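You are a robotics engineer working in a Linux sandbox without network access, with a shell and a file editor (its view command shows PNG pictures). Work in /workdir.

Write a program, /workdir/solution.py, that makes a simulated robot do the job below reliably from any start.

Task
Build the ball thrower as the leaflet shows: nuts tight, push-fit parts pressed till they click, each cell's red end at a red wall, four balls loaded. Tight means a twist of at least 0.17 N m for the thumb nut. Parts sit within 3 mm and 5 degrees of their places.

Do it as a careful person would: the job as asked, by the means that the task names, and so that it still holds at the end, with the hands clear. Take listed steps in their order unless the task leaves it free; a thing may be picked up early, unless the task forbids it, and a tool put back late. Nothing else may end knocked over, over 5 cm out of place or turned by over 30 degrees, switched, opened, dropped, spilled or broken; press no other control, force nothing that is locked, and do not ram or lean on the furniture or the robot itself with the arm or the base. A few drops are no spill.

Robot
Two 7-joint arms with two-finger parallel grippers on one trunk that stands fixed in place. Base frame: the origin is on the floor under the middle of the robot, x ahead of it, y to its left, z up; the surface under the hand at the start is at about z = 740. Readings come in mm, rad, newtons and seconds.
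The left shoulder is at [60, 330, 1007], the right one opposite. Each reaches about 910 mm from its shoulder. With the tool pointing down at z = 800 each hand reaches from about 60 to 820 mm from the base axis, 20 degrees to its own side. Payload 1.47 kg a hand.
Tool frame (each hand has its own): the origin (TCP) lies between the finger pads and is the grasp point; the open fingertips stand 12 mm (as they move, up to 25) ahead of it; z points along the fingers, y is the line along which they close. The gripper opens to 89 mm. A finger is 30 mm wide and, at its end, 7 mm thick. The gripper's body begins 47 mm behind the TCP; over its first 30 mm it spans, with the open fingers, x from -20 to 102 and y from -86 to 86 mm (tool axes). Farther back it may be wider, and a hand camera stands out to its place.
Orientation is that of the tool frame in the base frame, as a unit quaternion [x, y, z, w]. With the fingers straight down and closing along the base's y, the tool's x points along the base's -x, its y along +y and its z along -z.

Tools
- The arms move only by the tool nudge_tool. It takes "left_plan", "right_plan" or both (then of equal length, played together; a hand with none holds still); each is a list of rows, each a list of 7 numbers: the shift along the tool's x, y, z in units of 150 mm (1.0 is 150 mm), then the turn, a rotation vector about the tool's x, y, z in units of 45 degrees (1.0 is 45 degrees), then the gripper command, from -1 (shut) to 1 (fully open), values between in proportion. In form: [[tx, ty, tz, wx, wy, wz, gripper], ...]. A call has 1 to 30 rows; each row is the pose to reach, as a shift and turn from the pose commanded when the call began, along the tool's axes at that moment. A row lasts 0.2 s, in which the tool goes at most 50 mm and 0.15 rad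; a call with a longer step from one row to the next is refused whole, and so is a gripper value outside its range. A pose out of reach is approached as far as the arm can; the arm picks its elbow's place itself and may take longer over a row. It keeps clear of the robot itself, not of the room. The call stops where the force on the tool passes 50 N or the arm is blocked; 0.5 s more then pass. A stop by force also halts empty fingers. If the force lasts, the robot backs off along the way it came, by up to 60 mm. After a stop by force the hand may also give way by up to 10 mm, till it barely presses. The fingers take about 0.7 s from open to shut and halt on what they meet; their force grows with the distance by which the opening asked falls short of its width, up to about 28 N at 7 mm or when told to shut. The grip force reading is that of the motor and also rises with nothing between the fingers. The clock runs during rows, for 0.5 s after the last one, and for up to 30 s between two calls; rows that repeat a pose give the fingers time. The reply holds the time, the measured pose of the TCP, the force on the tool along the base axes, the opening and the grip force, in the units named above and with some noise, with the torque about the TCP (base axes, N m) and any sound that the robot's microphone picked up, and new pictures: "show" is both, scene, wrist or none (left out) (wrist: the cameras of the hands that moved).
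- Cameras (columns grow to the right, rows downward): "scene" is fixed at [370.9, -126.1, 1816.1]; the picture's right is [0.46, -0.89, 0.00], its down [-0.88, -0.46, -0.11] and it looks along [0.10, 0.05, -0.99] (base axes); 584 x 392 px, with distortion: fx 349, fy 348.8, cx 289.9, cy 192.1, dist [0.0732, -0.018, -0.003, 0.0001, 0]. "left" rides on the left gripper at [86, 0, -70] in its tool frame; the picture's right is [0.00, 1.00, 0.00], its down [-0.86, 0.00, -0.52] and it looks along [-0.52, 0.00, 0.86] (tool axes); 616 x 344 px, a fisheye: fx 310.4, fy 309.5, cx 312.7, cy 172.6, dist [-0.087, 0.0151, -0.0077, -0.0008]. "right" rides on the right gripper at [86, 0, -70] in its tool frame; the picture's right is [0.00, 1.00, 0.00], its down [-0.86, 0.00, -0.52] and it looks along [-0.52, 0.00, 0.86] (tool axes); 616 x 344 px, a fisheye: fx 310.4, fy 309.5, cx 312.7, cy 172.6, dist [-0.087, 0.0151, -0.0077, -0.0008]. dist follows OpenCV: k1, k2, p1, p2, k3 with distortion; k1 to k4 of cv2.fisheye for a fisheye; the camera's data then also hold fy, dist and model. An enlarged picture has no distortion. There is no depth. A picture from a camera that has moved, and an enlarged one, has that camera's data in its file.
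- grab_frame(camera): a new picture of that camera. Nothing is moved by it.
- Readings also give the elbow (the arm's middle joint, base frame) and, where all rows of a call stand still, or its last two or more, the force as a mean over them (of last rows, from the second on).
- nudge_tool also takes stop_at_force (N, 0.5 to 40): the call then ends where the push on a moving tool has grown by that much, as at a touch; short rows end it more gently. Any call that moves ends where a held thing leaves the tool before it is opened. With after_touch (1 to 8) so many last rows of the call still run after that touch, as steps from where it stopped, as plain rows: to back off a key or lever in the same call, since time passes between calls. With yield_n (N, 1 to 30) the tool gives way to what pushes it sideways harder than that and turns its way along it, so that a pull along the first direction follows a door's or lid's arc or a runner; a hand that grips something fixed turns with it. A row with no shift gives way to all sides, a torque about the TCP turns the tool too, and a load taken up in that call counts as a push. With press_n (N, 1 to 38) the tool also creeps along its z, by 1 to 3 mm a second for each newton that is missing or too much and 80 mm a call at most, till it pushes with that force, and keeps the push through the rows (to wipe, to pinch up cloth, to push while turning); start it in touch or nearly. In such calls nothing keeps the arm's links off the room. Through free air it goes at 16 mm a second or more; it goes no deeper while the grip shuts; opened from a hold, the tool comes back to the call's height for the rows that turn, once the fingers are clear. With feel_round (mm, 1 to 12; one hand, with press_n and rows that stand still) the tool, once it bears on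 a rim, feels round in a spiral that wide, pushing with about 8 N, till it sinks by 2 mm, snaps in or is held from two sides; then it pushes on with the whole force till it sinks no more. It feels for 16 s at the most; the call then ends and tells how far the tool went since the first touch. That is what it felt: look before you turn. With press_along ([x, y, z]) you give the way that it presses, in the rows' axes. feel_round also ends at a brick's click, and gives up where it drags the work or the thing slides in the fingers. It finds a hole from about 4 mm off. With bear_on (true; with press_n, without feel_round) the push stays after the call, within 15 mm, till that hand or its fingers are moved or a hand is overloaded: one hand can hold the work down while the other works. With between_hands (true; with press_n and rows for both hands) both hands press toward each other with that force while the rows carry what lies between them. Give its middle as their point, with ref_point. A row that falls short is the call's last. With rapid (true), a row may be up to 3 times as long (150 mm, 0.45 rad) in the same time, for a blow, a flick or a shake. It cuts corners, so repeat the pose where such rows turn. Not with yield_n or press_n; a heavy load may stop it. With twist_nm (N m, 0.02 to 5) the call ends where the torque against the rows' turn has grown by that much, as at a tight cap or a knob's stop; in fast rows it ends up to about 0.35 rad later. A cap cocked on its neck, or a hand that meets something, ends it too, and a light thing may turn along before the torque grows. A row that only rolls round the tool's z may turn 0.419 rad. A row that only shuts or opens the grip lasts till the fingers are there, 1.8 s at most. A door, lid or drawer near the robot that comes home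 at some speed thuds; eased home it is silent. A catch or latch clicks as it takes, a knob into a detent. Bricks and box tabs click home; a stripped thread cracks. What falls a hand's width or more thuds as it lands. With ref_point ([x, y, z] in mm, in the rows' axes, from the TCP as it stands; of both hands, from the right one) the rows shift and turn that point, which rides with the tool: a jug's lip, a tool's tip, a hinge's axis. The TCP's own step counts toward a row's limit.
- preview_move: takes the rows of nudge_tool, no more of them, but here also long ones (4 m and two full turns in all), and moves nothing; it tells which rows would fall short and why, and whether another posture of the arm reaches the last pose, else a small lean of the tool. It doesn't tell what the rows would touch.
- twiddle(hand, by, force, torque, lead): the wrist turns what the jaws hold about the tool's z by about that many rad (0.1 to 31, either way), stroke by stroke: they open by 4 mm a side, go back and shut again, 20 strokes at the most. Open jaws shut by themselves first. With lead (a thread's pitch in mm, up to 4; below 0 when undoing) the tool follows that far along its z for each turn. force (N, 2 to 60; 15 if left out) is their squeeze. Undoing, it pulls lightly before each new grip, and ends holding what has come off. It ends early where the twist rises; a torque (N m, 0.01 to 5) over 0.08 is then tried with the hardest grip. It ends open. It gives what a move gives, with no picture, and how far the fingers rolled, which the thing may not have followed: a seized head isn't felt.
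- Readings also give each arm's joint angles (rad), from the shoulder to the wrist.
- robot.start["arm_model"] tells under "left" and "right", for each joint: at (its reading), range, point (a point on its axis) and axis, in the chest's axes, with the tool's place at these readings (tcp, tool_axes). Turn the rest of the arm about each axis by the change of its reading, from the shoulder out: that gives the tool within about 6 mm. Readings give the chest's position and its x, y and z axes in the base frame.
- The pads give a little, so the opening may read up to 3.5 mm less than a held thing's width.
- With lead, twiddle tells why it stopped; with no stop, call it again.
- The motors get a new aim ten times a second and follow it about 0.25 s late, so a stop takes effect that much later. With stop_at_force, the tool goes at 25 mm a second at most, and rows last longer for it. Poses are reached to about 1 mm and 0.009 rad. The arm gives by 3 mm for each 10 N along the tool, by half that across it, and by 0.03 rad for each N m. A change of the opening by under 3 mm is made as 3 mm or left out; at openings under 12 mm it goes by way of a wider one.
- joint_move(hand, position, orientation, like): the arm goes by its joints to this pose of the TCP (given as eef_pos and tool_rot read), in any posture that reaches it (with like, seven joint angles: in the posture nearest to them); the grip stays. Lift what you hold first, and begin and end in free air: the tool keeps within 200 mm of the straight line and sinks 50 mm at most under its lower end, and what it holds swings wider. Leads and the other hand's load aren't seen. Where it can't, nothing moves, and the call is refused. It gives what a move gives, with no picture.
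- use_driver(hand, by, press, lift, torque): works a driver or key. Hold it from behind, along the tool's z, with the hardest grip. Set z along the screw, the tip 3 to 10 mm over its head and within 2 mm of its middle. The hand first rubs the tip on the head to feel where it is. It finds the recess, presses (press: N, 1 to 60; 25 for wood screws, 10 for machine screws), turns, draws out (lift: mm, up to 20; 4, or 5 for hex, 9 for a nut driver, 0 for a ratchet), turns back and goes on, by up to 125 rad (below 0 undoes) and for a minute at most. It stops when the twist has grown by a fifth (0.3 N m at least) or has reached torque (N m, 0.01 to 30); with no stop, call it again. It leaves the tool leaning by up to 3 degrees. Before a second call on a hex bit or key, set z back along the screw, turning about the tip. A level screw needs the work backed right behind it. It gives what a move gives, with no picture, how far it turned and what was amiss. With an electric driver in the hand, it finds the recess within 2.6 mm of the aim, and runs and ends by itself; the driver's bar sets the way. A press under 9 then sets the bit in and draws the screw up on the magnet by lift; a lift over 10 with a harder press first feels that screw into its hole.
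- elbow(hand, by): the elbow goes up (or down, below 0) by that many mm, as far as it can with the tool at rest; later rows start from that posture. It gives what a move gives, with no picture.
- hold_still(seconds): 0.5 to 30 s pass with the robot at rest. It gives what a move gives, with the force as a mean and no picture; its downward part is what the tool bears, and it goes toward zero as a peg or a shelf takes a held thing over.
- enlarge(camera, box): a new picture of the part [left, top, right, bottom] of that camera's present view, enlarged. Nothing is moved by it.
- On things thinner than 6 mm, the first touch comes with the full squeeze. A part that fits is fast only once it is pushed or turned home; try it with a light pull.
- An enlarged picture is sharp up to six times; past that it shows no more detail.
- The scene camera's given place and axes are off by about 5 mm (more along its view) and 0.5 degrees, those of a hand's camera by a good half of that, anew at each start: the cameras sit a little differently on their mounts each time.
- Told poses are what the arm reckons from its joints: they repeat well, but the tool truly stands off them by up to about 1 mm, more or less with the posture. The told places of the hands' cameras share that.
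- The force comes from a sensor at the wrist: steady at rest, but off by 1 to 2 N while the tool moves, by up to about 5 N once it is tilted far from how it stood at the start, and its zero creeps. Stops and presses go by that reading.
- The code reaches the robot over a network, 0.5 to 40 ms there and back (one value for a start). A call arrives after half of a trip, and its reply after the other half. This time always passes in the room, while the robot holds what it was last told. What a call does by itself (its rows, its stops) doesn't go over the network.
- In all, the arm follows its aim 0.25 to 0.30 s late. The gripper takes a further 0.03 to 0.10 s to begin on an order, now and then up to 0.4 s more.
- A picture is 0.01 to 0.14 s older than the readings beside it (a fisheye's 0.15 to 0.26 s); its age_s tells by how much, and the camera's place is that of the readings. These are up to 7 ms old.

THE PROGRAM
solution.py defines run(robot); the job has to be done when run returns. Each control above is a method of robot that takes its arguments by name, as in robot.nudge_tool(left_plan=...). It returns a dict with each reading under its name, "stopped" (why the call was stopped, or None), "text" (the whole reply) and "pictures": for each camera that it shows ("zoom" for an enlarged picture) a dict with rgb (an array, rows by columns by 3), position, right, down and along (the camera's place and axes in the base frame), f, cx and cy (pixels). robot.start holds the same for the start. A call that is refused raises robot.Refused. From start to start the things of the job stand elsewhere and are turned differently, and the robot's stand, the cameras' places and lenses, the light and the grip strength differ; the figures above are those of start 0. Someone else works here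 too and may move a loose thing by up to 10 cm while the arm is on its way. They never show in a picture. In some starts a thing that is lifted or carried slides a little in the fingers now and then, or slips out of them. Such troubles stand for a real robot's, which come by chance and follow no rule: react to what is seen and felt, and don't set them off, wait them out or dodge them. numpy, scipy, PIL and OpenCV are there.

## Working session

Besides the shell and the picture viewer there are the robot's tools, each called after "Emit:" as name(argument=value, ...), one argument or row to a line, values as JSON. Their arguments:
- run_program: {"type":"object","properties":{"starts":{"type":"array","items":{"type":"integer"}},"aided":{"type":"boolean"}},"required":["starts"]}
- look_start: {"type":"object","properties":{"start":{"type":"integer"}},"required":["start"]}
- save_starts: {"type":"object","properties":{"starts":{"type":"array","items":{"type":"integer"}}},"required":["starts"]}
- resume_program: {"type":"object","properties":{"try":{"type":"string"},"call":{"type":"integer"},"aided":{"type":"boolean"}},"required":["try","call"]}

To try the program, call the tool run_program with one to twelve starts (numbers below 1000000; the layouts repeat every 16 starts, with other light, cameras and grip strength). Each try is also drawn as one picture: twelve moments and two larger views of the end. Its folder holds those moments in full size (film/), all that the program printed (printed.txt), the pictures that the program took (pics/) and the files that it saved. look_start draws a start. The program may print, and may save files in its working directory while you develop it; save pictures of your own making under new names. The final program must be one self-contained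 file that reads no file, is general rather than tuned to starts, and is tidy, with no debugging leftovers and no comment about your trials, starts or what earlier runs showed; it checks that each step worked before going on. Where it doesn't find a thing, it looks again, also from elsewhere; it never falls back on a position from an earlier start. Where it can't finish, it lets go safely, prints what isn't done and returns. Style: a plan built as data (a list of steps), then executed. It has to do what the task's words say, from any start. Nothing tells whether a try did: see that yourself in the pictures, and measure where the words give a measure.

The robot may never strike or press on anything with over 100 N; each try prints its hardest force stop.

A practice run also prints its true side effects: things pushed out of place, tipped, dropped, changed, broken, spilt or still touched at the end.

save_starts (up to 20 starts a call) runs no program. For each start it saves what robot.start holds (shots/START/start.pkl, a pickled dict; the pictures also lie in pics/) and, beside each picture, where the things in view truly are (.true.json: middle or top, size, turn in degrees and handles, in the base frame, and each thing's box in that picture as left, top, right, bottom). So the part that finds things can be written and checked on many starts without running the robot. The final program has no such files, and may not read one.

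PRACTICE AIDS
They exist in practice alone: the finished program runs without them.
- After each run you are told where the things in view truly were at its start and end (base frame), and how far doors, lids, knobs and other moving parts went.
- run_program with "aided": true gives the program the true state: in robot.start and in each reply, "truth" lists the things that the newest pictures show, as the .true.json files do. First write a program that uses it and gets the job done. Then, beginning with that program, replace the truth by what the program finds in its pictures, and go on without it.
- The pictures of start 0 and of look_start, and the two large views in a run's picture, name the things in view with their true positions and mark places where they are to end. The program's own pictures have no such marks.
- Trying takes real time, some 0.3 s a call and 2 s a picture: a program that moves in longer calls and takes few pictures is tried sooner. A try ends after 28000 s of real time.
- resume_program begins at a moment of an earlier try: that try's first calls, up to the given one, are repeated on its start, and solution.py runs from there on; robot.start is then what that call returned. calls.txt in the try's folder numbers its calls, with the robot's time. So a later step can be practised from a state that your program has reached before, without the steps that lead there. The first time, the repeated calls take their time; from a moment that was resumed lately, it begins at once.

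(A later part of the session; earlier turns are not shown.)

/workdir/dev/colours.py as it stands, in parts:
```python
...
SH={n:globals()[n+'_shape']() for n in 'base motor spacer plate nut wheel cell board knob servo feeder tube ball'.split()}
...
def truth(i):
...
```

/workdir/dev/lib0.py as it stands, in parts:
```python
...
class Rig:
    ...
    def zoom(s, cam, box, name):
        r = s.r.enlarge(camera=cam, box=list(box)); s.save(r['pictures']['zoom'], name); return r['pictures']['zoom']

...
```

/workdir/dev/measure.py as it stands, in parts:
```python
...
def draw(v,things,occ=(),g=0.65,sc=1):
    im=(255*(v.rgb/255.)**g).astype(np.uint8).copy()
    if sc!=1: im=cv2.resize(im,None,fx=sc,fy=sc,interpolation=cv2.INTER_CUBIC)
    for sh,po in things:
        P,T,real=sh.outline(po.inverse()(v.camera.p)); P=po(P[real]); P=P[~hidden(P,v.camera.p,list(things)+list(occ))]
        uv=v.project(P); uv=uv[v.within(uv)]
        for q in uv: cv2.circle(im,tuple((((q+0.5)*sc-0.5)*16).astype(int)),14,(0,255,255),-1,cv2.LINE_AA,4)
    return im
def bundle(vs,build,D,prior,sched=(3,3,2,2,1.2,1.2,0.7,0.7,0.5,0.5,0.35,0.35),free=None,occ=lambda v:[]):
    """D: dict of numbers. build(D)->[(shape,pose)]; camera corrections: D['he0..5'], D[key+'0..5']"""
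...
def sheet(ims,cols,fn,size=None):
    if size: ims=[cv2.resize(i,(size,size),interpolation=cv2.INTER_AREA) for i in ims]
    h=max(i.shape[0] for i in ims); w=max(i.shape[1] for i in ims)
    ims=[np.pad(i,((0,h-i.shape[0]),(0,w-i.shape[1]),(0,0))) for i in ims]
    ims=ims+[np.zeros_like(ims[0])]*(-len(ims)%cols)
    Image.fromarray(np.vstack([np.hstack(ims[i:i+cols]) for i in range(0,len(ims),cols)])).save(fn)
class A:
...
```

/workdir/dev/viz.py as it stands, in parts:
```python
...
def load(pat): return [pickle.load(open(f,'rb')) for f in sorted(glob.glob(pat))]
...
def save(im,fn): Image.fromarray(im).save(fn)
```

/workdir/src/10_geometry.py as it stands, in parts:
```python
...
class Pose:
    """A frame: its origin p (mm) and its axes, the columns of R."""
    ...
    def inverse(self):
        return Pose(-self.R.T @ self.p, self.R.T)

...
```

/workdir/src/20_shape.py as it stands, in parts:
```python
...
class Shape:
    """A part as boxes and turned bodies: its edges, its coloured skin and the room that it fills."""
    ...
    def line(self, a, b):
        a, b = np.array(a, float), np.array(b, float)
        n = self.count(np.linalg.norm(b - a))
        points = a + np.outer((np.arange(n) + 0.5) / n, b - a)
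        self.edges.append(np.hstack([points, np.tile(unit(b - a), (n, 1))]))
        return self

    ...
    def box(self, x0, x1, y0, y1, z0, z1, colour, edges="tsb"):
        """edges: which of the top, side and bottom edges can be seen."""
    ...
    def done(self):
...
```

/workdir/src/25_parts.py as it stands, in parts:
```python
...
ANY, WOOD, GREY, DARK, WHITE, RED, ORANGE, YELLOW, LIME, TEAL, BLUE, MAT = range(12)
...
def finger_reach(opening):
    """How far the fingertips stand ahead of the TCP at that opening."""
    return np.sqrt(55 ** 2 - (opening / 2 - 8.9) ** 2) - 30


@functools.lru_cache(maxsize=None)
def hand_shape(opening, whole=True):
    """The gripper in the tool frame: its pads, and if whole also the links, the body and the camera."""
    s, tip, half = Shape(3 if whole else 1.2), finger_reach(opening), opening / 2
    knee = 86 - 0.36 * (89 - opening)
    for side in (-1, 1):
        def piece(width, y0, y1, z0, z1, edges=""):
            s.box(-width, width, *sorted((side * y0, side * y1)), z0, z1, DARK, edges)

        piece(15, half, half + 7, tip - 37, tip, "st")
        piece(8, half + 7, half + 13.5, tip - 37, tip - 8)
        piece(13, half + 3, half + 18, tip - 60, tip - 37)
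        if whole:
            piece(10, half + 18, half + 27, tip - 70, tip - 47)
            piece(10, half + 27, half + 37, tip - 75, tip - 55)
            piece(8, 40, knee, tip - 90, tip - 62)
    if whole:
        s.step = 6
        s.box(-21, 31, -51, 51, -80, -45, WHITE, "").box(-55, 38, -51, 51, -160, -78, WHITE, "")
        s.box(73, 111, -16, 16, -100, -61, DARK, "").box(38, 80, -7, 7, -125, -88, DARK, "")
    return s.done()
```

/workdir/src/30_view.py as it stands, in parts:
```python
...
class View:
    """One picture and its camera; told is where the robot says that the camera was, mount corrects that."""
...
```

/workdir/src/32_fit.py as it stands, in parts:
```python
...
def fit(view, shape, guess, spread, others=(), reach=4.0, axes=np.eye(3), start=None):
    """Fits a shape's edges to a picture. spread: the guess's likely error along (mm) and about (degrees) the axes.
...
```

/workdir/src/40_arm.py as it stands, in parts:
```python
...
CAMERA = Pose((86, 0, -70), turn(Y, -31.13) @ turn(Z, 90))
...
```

```bash
cd /workdir && grep nudge_tool runs/009_start0/printed.txt | head -12 | cut -c1-80; cd dev; cat > t6.py <<'E'
from colours import *
np.set_printoptions(precision=2,suppress=True,linewidth=200)
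def loadv(f):
    d=json.load(open(f+'.json')); d['rgb']=np.array(Image.open(f+'.png').convert('RGB')); return d
ims=[]
for f in ['/workdir/runs/009_start0/pics/000_left','/workdir/shots/0/pics/000_left','/workdir/runs/009_start0/pics/000_right','/workdir/shots/0/pics/000_right']:
    d=loadv(f); print({k:v for k,v in d.items() if k!='rgb'})
for f in sorted(glob.glob('/workdir/runs/009_start0/pics/*zoom.json'))[:8]:
    d=loadv(f[:-5]); v=View(d); print(f[-13:],v.size,v.focal,v.centre,(v.told*CAMERA.inverse()).p)
    ims.append(cv2.resize(draw(v,[(hand_shape(88.8,False),v.told*CAMERA.inverse())]),None,fx=0.8,fy=0.8))
sheet(ims[:2]+ims[4:6],2,'/tmp/o.png')
E
python3 t6.py
```

```text
   [2.2] nudge_tool {} pos [ 350.  -329.8  996.6] F [-0.1  0.1  0. ] M [-0.03 -0
   [4.4] nudge_tool {} pos [471.9   1.6 918.2] F [ 0.   0.2 -0.2] M [-0.04 -0.02
   [7.9] nudge_tool {} pos [472.4   1.5 918.3] F [-0.1  0.5 -0.1] M [-0.08 -0.02
   [11.3] nudge_tool {} pos [472.1   1.4 918.3] F [0.2 0.  0.1] M [0.01 0.04 0. 
   [16.4] nudge_tool {} pos [472.4   1.2 918.3] F [0.1 0.1 0.3] M [-0.01  0.02  
   [17.8] nudge_tool {} pos [471.7   1.5 918.6] F [-0.1  0.6 -0.2] M [-0.08  0.0
   [20.2] nudge_tool {} pos [349.9 269.6 997. ] F [0.4 0.3 0. ] M [-0.06  0.05  
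   [22.6] nudge_tool {} pos [474.6 -98.  917.3] F [-0.4 -0.1 -0.1] M [ 0.   -0.0
   [26.1] nudge_tool {} pos [475.1 -98.6 918.2] F [-0.1 -0.1  0. ] M [ 0.01 -0.0
   [29.6] nudge_tool {} pos [474.9 -98.4 918. ] F [ 0.4 -0.1  0. ] M [0.01 0.05 
   [34.6] nudge_tool {} pos [474.5 -98.5 917.5] F [ 0.2  0.  -0.4] M [-0.01  0.0
   [36.0] nudge_tool {} pos [474.6 -97.5 917.6] F [ 0.2 -0.1 -0.1] M [0.01 0.02 
{'position': [278.9, 141.0, 1154.2], 'right': [0.0007, 1.0, 0.0003], 'down': [0.8561, -0.0007, 0.5169], 'along': [0.5169, -0.0001, -0.8561], 'f': 310.4, 'cx': 312.7, 'cy': 172.6, 'fy': 309.5, 'dist': [-0.087, 0.0151, -0.0077, -0.0008], 'model': 'fisheye', 'age_s': 0.17}
{'position': [278.9, 141.0, 1154.2], 'right': [0.0007, 1.0, 0.0003], 'down': [0.8561, -0.0007, 0.5169], 'along': [0.5169, -0.0001, -0.8561], 'f': 310.4, 'cx': 312.7, 'cy': 172.6, 'fy': 309.5, 'dist': [-0.087, 0.0151, -0.0077, -0.0008], 'model': 'fisheye', 'age_s': 0.17}
{'position': [330.4, -201.1, 1146.0], 'right': [0.0017, 1.0, -0.0001], 'down': [0.8557, -0.0014, 0.5175], 'along': [0.5175, -0.001, -0.8557], 'f': 310.4, 'cx': 312.7, 'cy': 172.6, 'fy': 309.5, 'dist': [-0.087, 0.0151, -0.0077, -0.0008], 'model': 'fisheye', 'age_s': 0.261}
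{'position': [330.4, -201.1, 1146.0], 'right': [0.0017, 1.0, -0.0001], 'down': [0.8557, -0.0014, 0.5175], 'along': [0.5175, -0.001, -0.8557], 'f': 310.4, 'cx': 312.7, 'cy': 172.6, 'fy': 309.5, 'dist': [-0.087, 0.0151, -0.0077, -0.0008], 'model': 'fisheye', 'age_s': 0.261}
003_zoom.json [616 616] [299.8 299.8] [453.1 439.5] [471.67   1.37 918.68]
006_zoom.json [616 616] [528.3 528.3] [462.6 466.1] [472.73   1.04 918.79]
008_zoom.json [616 616] [219.9 219.9] [144.3 471.3] [472.25   1.46 918.71]
012_zoom.json [616 616] [440.2 440.2] [443.1 214. ] [471.47   1.18 918.8 ]
016_zoom.json [616 616] [285.8 285.8] [167.3 431.6] [473.79 -98.75 917.15]
018_zoom.json [616 616] [471. 471.] [259.  434.4] [474.3  -98.35 918.33]
021_zoom.json [616 616] [236.5 236.5] [507. 507.] [474.74 -98.58 917.77]
025_zoom.json [616 616] [438. 438.] [195.4 231.2] [473.94 -97.75 917.66]
```

View /tmp/o.png

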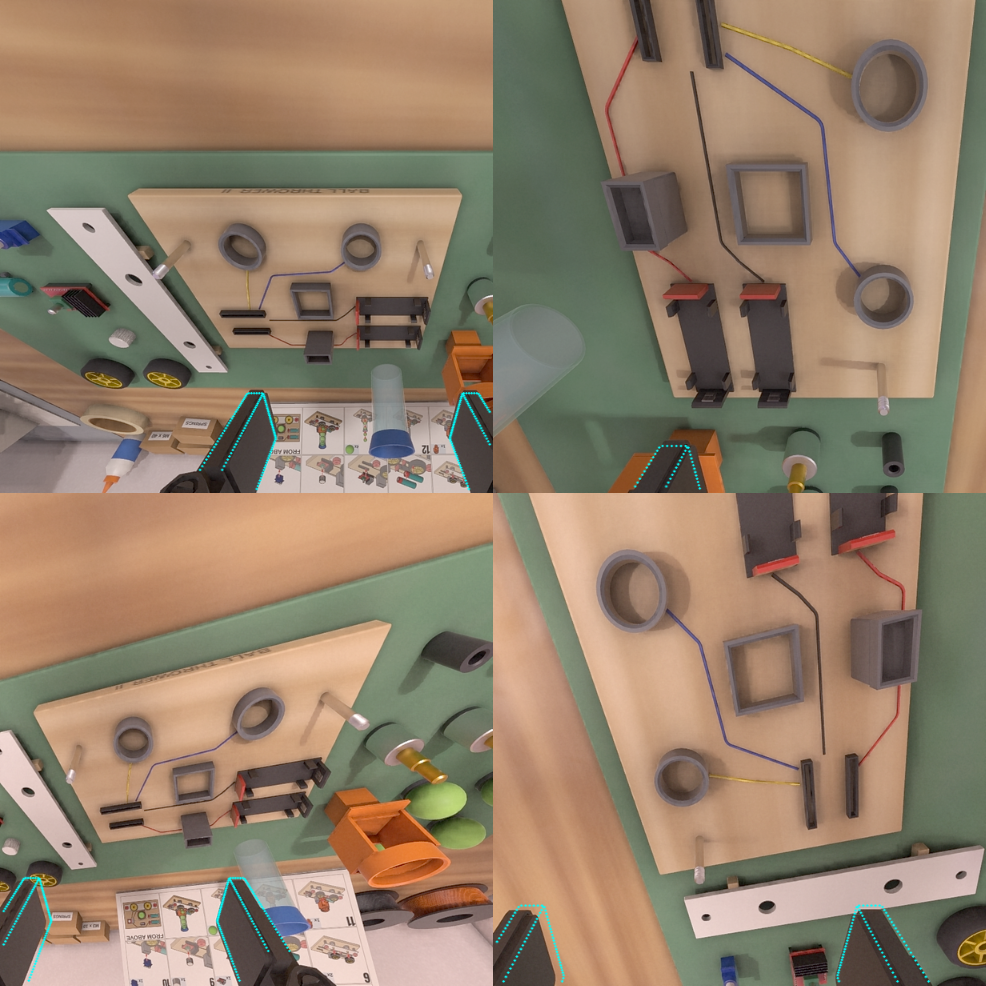

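```bash
cd /workdir/dev; cat > t7.py <<'E'
from colours import *
np.set_printoptions(precision=2,suppress=True,linewidth=200)
for i in range(16):
    d=pickle.load(open(f'/workdir/shots/{i}/start.pkl','rb')); tr=truth(i)
    for c in ('left','right'):
        v=View(d['pictures'][c]); tool=v.told*CAMERA.inverse(); hs=hand_shape(88.8,False)
        p,q=fit(v,hs,tool,(3,3,3,.3,.3,.3),reach=6,axes=tool.R)
        off=tool.inverse()(p.p)
        b,qb=fit(v,SH['base'],tr[0][1],(4,4,5,.5,.5,.7),[(hs,p)]+[(SH[n],o) for n,o in tr[1:]],reach=7)
        print(i,c.ljust(5),'fingers seen off',off,'%.2f'%q,' base seen off (tool axes)',tool.R.T@(b.p-tr[0][1].p),'%.2f'%qb,np.degrees(Rotation.from_matrix(tool.R.T@b.R@tr[0][1].R.T@tool.R).as_rotvec()))
E
python3 t7.py
```

```text
0 left  fingers seen off [0.14 0.16 3.21] 0.55  base seen off (tool axes) [ 2.12 -0.99  4.39] 0.53 [0.16 0.22 0.29]
0 right fingers seen off [ 1.04 -1.68 -1.75] 0.52  base seen off (tool axes) [ 2.24 -3.87 -0.85] 0.50 [0.25 0.42 0.13]
1 left  fingers seen off [ 0.34  0.89 -1.28] 0.54  base seen off (tool axes) [-2.01  3.46 -1.76] 0.58 [ 0.21 -0.09 -0.28]
1 right fingers seen off [ 1.35 -1.3  -0.97] 0.50  base seen off (tool axes) [-0.17 -5.56  0.11] 0.50 [-0.16 -0.23  0.58]
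2 left  fingers seen off [0.23 1.34 0.49] 0.53  base seen off (tool axes) [1.18 1.53 0.76] 0.45 [0.19 0.1  0.06]
2 right fingers seen off [-1.21 -0.54  2.91] 0.57  base seen off (tool axes) [ 0.89 -0.19  1.8 ] 0.45 [0.05 0.68 0.11]
3 left  fingers seen off [-2.29 -2.91  2.15] 0.51  base seen off (tool axes) [-3.36 -3.5   2.37] 0.51 [ 0.21 -0.01 -0.03]
3 right fingers seen off [ 1.11 -0.46  0.9 ] 0.50  base seen off (tool axes) [ 3.51 -3.64  2.4 ] 0.50 [ 0.5   0.31 -0.22]
4 left  fingers seen off [ 2.97 -1.43  1.42] 0.51  base seen off (tool axes) [ 5.77 -2.45  1.87] 0.48 [0.05 0.45 0.35]
4 right fingers seen off [ 2.96  0.05 -4.94] 0.47  base seen off (tool axes) [ 3.58 -2.9  -5.06] 0.49 [ 0.21  0.   -0.06]
5 left  fingers seen off [-2.36 -1.33  2.86] 0.52  base seen off (tool axes) [0.56 0.59 2.11] 0.57 [-0.15  0.15  0.07]
5 right fingers seen off [ 4.65  0.56 -4.53] 0.49  base seen off (tool axes) [ 6.27 -0.15 -5.07] 0.47 [-0.04  0.66  0.01]
6 left  fingers seen off [ 0.5  -1.4  -0.35] 0.52  base seen off (tool axes) [ 2.59 -3.78  0.68] 0.52 [0.37 0.43 0.36]
6 right fingers seen off [ 3.67 -2.2  -3.12] 0.52  base seen off (tool axes) [ 7.13 -2.37 -2.01] 0.53 [ 0.45  0.81 -0.06]
7 left  fingers seen off [-0.62  2.29 -2.18] 0.49  base seen off (tool axes) [ 0.59  3.42 -2.03] 0.42 [0.33 0.16 0.08]
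7 right fingers seen off [-1.71 -1.94  0.69] 0.52  base seen off (tool axes) [ 0.29 -4.    1.4 ] 0.51 [0.07 0.36 0.27]
8 left  fingers seen off [-2.27 -3.97 -0.65] 0.53  base seen off (tool axes) [-2.59 -4.73 -0.41] 0.55 [ 0.06 -0.17  0.05]
8 right fingers seen off [-2.77  0.04  3.12] 0.48  base seen off (tool axes) [-2.21 -1.12  2.18] 0.54 [-0.03 -0.17  0.14]
9 left  fingers seen off [ 4.88 -2.78 -2.31] 0.49  base seen off (tool axes) [ 4.02 -2.59 -2.3 ] 0.50 [0.19 0.08 0.04]
9 right fingers seen off [ 1.08 -0.96 -1.95] 0.57  base seen off (tool axes) [ 2.65 -3.51 -1.03] 0.50 [ 0.23  0.28 -0.  ]
10 left  fingers seen off [-0.77 -1.45  3.01] 0.55  base seen off (tool axes) [ 1.23 -1.42  5.81] 0.56 [ 0.03 -0.11  0.47]
10 right fingers seen off [-0.01  0.76  2.7 ] 0.50  base seen off (tool axes) [0.7  1.29 3.32] 0.55 [ 0.2  -0.03 -0.47]
11 left  fingers seen off [ 3.8  -1.95 -3.39] 0.54  base seen off (tool axes) [ 7.09 -2.57 -1.51] 0.53 [0.17 0.42 0.17]
11 right fingers seen off [-0.34 -1.59  0.62] 0.54  base seen off (tool axes) [ 2.43 -3.17  2.25] 0.53 [ 0.48  0.74 -0.12]
12 left  fingers seen off [-0.86  0.75 -0.67] 0.58  base seen off (tool axes) [-1.1   2.14  0.94] 0.54 [-0.02 -0.12 -0.05]
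12 right fingers seen off [ 2.5  -2.25 -1.47] 0.52  base seen off (tool axes) [ 3.4  -3.65 -1.58] 0.51 [-0.12  0.04  0.15]
13 left  fingers seen off [3.8  1.14 0.79] 0.49  base seen off (tool axes) [ 6.39 -1.2   1.38] 0.48 [0.39 0.09 0.37]
13 right fingers seen off [-3.56 -1.12  3.17] 0.55  base seen off (tool axes) [-0.88 -2.49  1.22] 0.46 [0.06 0.23 0.28]
14 left  fingers seen off [-2.98 -1.58 -2.91] 0.53  base seen off (tool axes) [-3.63  0.54 -1.4 ] 0.44 [0.05 0.06 0.12]
14 right fingers seen off [ 1.26  1.78 -0.27] 0.44  base seen off (tool axes) [ 4.5   3.22 -0.56] 0.46 [-0.45  0.65 -0.12]
15 left  fingers seen off [-3.43 -1.91 -1.16] 0.56  base seen off (tool axes) [-4.37 -2.32 -1.54] 0.51 [ 0.21 -0.07 -0.06]
15 right fingers seen off [-3.07 -1.74  2.2 ] 0.55  base seen off (tool axes) [-2.67 -6.26  2.13] 0.44 [0.34 0.03 0.3 ]
```

```bash
cd /workdir/dev; cat > m_fing.py <<'E'
from colours import *
np.set_printoptions(precision=2,suppress=True,linewidth=200)
def fingers(D,opening):
    d=A(D); s=Shape(1.2); half=opening/2+d.dh; tip=finger_reach(opening)
    for side in (-1,1):
        s.box(-15,15,*sorted((side*half,side*(half+d.a))),tip-d.L,tip-d.b,DARK,'st')
        s.box(-d.w,d.w,*sorted((side*(half+d.a),side*(half+d.t))),tip-d.L2,tip,DARK,'st')
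    return s.done()
if __name__=='__main__':
  for i,c in [(0,'left'),(0,'right'),(3,'left'),(5,'right'),(9,'left'),(12,'right'),(14,'left')]:
    v=View(pickle.load(open(f'/workdir/shots/{i}/start.pkl','rb'))['pictures'][c]); v.key='k'; tool=v.told*CAMERA.inverse()
    D=dict(dh=0,a=2,b=1,w=16,t=7,L=36,L2=36)
    p,q=fit(v,fingers(D,88.8),tool,(3,3,3,.3,.3,.3),reach=6,axes=tool.R); off=tool.inverse()(p.p)
    D.update(x=off[0],y=off[1],z=off[2])
    pr={'L':0,'L2':0,'dh':0,**{f'{k}{j}':(0 if k=='k' or j<3 else 0.003) for k in('k','he') for j in range(6)}}
    th=bundle([v],lambda D:[(fingers(D,88.8),tool*Pose((D['x'],D['y'],D['z'])))],D,pr,sched=(1,1,0.7,0.7,0.5,0.5)); print(q)
    if i==0: Image.fromarray(draw(v,th,sc=4,g=0.45)[800:,450:2050]).save(f'/tmp/o{c}.png')
  sheet([np.array(Image.open(f'/tmp/o{c}.png')) for c in ('left','right')],1,'/tmp/o.png')
E
python3 m_fing.py
```

```text
rms 0.060682314965784814 w 0.5918317147224031
a=1.76, b=0.37(±0.5), w=16.48, t=6.51, x=-0.64, y=0.19(±0.3), z=3.51(±0.5)
0.5337241526304138
rms 0.06332782263902004 w 0.5547745908332814
a=1.82, b=0.28(±0.4), w=16.41, t=6.57, x=0.25, y=-1.64(±0.3), z=-1.52(±0.5)
0.5105075670286897
rms 0.06699325200572845 w 0.5260123032100129
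a=1.87, b=0.73(±1.0), w=16.51, t=6.68, x=-3.08, y=-3.02(±0.3), z=2.94(±1.0)
0.5182451232905096
rms 0.06260402499381064 w 0.5279773114523736
a=1.86, b=1.21(±0.6), w=16.48, t=6.63, x=3.70, y=0.47(±0.3), z=-3.36(±0.7)
0.43016501392839723
rms 0.06649932971042756 w 0.5278280433987665
a=1.93, b=0.75(±0.4), w=16.42, t=6.70, x=3.82, y=-2.59(±0.3), z=-1.55(±0.5)
0.4687078273356155
rms 0.06300696238819713 w 0.540768203645056
a=1.86, b=0.78(±0.3), w=16.47, t=6.63, x=1.67, y=-2.41(±0.3), z=-0.66(±0.4)
0.46365624885558904
rms 0.06538712046921985 w 0.4983749957809412
a=1.55, b=0.13(±0.6), w=16.84, t=6.17, x=-3.56, y=-1.70(±0.3), z=-2.70(±0.6)
0.3862257975400738
```

View /tmp/o.png

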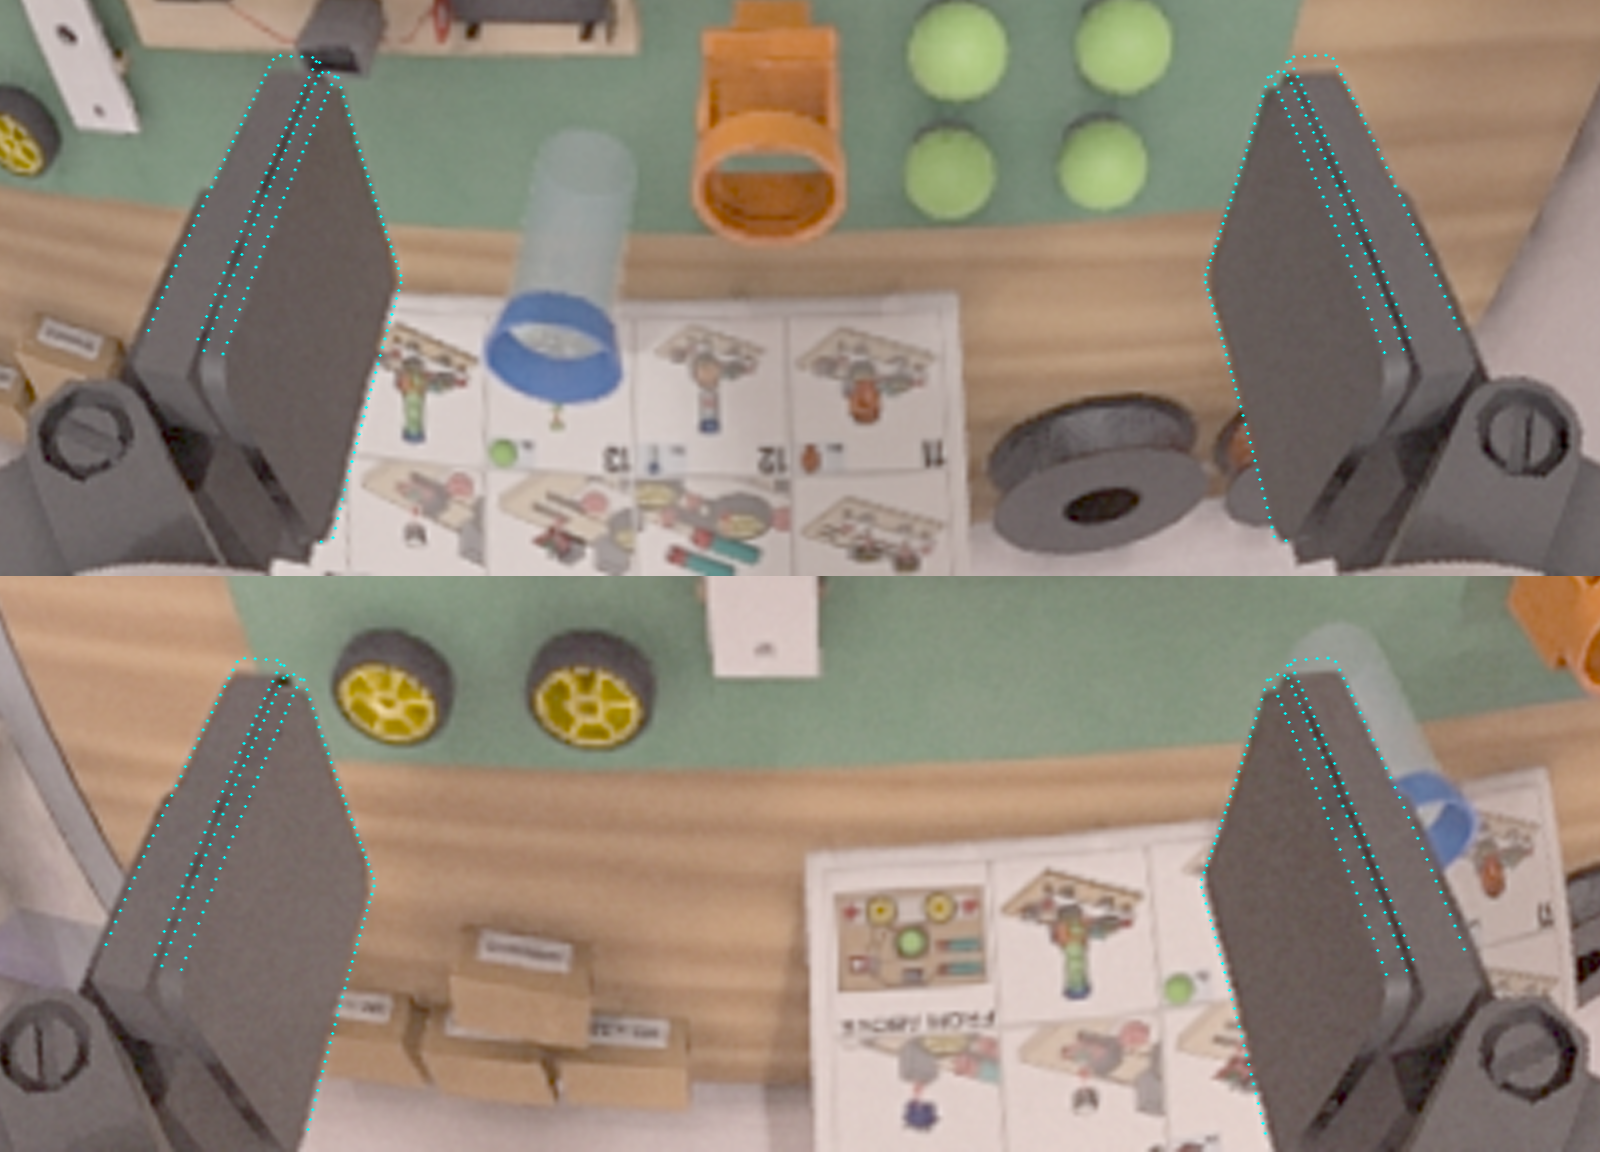

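```bash
cd /workdir && python3 - <<'E'
p='src/25_parts.py'; s=open(p).read()
i=s.index('@functools.lru_cache')
s=s[:i]+'''@functools.lru_cache(maxsize=None)
def hand_shape(opening, whole=True):
    """The gripper in the tool frame: its fingers, and if whole also the links, the body and the camera."""
    s, tip, half = Shape(3 if whole else 1.2), finger_reach(opening), opening / 2
    knee = 86 - 0.36 * (89 - opening)
    for side in (-1, 1):
        def piece(width, y0, y1, z0, z1):
            s.box(-width, width, *sorted((side * y0, side * y1)), z0, z1, DARK, "")

        piece(15.6, half + 0.1, half + 6.5, tip - 37, tip - 0.6)
        piece(8, half + 6.5, half + 13.5, tip - 37, tip - 8)
        piece(13, half + 3, half + 18, tip - 60, tip - 37)
        if whole:
            piece(10, half + 18, half + 27, tip - 70, tip - 47)
            piece(10, half + 27, half + 37, tip - 75, tip - 55)
            piece(8, 40, knee, tip - 90, tip - 62)
        s.line((-15, side * half, tip - 33), (-15, side * half, tip - 3))
        s.line((-13, side * half, tip - 0.6), (13, side * half, tip - 0.6))
        for y in (1.85, 6.6):
            s.line((16.45, side * (half + y), tip - 35), (16.45, side * (half + y), tip - 4))
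        s.line((15.3, side * (half + 2), tip - 0.45), (15.3, side * (half + 6.4), tip - 0.45))
    if whole:
        s.step = 6
        s.box(-21, 31, -51, 51, -80, -45, WHITE, "").box(-55, 38, -51, 51, -160, -78, WHITE, "")
        s.box(73, 111, -16, 16, -100, -61, DARK, "").box(38, 80, -7, 7, -125, -88, DARK, "")
    return s.done()


'''
open(p,'w').write(s)
E
cd dev; cat > t8.py <<'E'
from colours import *
np.set_printoptions(precision=2,suppress=True,linewidth=200)
hs=hand_shape(88.8,False)
def ff(v,op=88.8):
    tool=v.told*CAMERA.inverse()
    p,q=fit(v,hand_shape(op,False),tool,(3,3,3,.3,.3,.3),reach=7,axes=tool.R); return np.r_[tool.inverse()(p.p),q],p
for pat in ('00[567]_start0/[brp]*_full.pkl','00[567]_start0/l*_full.pkl'):
    R=np.array([ff(View(pickle.load(open(f,'rb'))))[0] for f in sorted(glob.glob('../runs/'+pat))]); print(R,'\n',R.mean(0),R.std(0))
for k,op in enumerate((88.8,88.8,59.9,40,20,0,20)):
    v=View(pickle.load(open(f'../runs/007_start0/g{k}_own.pkl','rb'))); d=pickle.load(open(f'../runs/007_start0/g{k}_state.pk','rb')); print(d['right_grip_width'],ff(v,d['right_grip_width'])[0])
E
python3 t8.py; python3 t7.py | cut -c1-100
```

```text
[[ 0.3  -1.7  -1.08  0.65]
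 [ 0.28 -1.68 -1.08  0.58]
 [ 0.25 -1.74 -1.13  0.64]
 [ 0.23 -1.63 -1.14  0.62]
 [ 0.24 -1.61 -1.2   0.67]
 [ 0.22 -1.76 -1.18  0.69]
 [ 0.22 -1.64 -1.17  0.65]
 [ 0.25 -1.73 -0.82  0.53]
 [ 0.23 -1.77 -1.12  0.7 ]
 [ 0.23 -1.77 -1.05  0.68]
 [ 0.27 -1.73 -1.14  0.68]
 [ 0.26 -1.67 -1.17  0.7 ]
 [ 0.24 -1.8  -1.15  0.68]
 [ 0.2  -1.61 -1.18  0.68]
 [ 0.22 -1.59 -1.12  0.7 ]
 [ 0.21 -1.61 -1.13  0.67]
 [ 0.24 -1.64 -1.16  0.68]
 [ 0.18 -1.78 -1.18  0.64]
 [ 0.21 -1.64 -1.19  0.63]
 [ 0.21 -1.64 -1.12  0.69]
 [ 0.22 -1.62 -1.17  0.65]] 
 [ 0.23 -1.68 -1.13  0.66] [0.03 0.07 0.08 0.04]
[[-0.63  0.08  3.79  0.75]
 [-0.66  0.07  3.8   0.75]
 [-0.69  0.08  3.74  0.7 ]
 [-0.65  0.09  3.76  0.74]
 [-0.69  0.08  3.79  0.67]
 [-0.6   0.11  3.78  0.77]
 [-0.68  0.06  3.74  0.7 ]
 [-0.71  0.11  3.75  0.61]
 [-0.65  0.09  3.74  0.73]
 [-0.68  0.12  3.8   0.7 ]] 
 [-0.66  0.09  3.77  0.71] [0.03 0.02 0.03 0.04]
88.8 [ 0.25 -1.79 -1.12  0.68]
88.8 [ 0.24 -1.64 -1.2   0.67]
59.9 [ 0.48 -1.71 -1.15  0.71]
40.0 [ 0.63 -1.72 -0.91  0.67]
20.0 [ 1.11 -1.74 -1.1   0.62]
0.0 [ 3.5  -0.79 -5.96  0.56]
20.0 [ 1.11 -1.78 -2.41  0.64]
0 left  fingers seen off [-0.6   0.11  3.81] 0.75  base seen off (tool axes) [ 2.11 -0.99  4.41] 0.5
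0 right fingers seen off [ 0.25 -1.65 -1.16] 0.72  base seen off (tool axes) [ 2.24 -3.87 -0.85] 0.5
1 left  fingers seen off [-0.44  0.89 -0.69] 0.74  base seen off (tool axes) [-2.01  3.46 -1.76] 0.5
1 right fingers seen off [ 0.6  -1.45 -0.37] 0.65  base seen off (tool axes) [-0.11 -5.61  0.02] 0.5
2 left  fingers seen off [-0.54  1.26  1.08] 0.68  base seen off (tool axes) [1.18 1.53 0.76] 0.45 [
2 right fingers seen off [-1.89 -0.56  3.52] 0.58  base seen off (tool axes) [ 0.86 -0.17  1.84] 0.4
3 left  fingers seen off [-3.02 -3.12  2.73] 0.65  base seen off (tool axes) [-3.35 -3.5   2.36] 0.5
3 right fingers seen off [ 0.38 -0.57  1.48] 0.60  base seen off (tool axes) [ 3.58 -3.69  2.28] 0.5
4 left  fingers seen off [ 2.23 -1.5   2.01] 0.62  base seen off (tool axes) [ 5.83 -2.41  1.76] 0.4
4 right fingers seen off [ 2.36  0.32 -4.31] 0.61  base seen off (tool axes) [ 3.52 -2.92 -4.98] 0.4
5 left  fingers seen off [-3.1  -1.42  3.42] 0.75  base seen off (tool axes) [0.25 0.28 2.4 ] 0.57 [
5 right fingers seen off [ 3.83  0.4  -3.98] 0.61  base seen off (tool axes) [ 6.27 -0.15 -5.07] 0.4
6 left  fingers seen off [-0.31 -1.53  0.23] 0.74  base seen off (tool axes) [ 2.59 -3.78  0.68] 0.5
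6 right fingers seen off [ 2.86 -2.14 -2.5 ] 0.67  base seen off (tool axes) [ 7.13 -2.37 -2.01] 0.5
7 left  fingers seen off [-1.35  2.24 -1.57] 0.61  base seen off (tool axes) [ 0.63  3.47 -2.08] 0.4
7 right fingers seen off [-2.45 -1.99  1.3 ] 0.69  base seen off (tool axes) [ 0.33 -4.    1.39] 0.5
8 left  fingers seen off [-3.01 -4.08 -0.08] 0.71  base seen off (tool axes) [-2.59 -4.73 -0.41] 0.5
8 right fingers seen off [-3.51  0.05  3.74] 0.70  base seen off (tool axes) [-2.23 -1.1   2.21] 0.5
9 left  fingers seen off [ 4.02 -2.5  -1.73] 0.64  base seen off (tool axes) [ 3.98 -2.63 -2.24] 0.5
9 right fingers seen off [ 0.31 -0.86 -1.35] 0.70  base seen off (tool axes) [ 2.67 -3.52 -1.05] 0.5
10 left  fingers seen off [-1.52 -1.61  3.58] 0.73  base seen off (tool axes) [ 1.2  -1.42  5.86] 0.
10 right fingers seen off [-0.81  0.71  3.32] 0.71  base seen off (tool axes) [0.71 1.29 3.31] 0.55 
11 left  fingers seen off [ 3.06 -2.01 -2.79] 0.63  base seen off (tool axes) [ 7.09 -2.57 -1.51] 0.
11 right fingers seen off [-1.1  -1.72  1.1 ] 0.70  base seen off (tool axes) [ 2.43 -3.17  2.25] 0.
12 left  fingers seen off [-1.6   0.7  -0.09] 0.73  base seen off (tool axes) [-1.1   2.14  0.94] 0.
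12 right fingers seen off [ 1.7  -2.4  -0.89] 0.66  base seen off (tool axes) [ 3.4  -3.65 -1.58] 0.
13 left  fingers seen off [3.06 0.98 1.38] 0.62  base seen off (tool axes) [ 6.5  -1.18  1.27] 0.48 
13 right fingers seen off [-4.26 -1.11  3.8 ] 0.55  base seen off (tool axes) [-0.67 -2.64  0.94] 0.
14 left  fingers seen off [-3.77 -1.69 -2.31] 0.62  base seen off (tool axes) [-3.63  0.54 -1.4 ] 0.
14 right fingers seen off [0.29 1.2  0.35] 0.57  base seen off (tool axes) [ 4.51  3.25 -0.54] 0.46 
15 left  fingers seen off [-4.18 -2.   -0.6 ] 0.74  base seen off (tool axes) [-4.37 -2.32 -1.54] 0.
15 right fingers seen off [-3.81 -1.63  2.81] 0.61  base seen off (tool axes) [-2.67 -6.26  2.13] 0.
```

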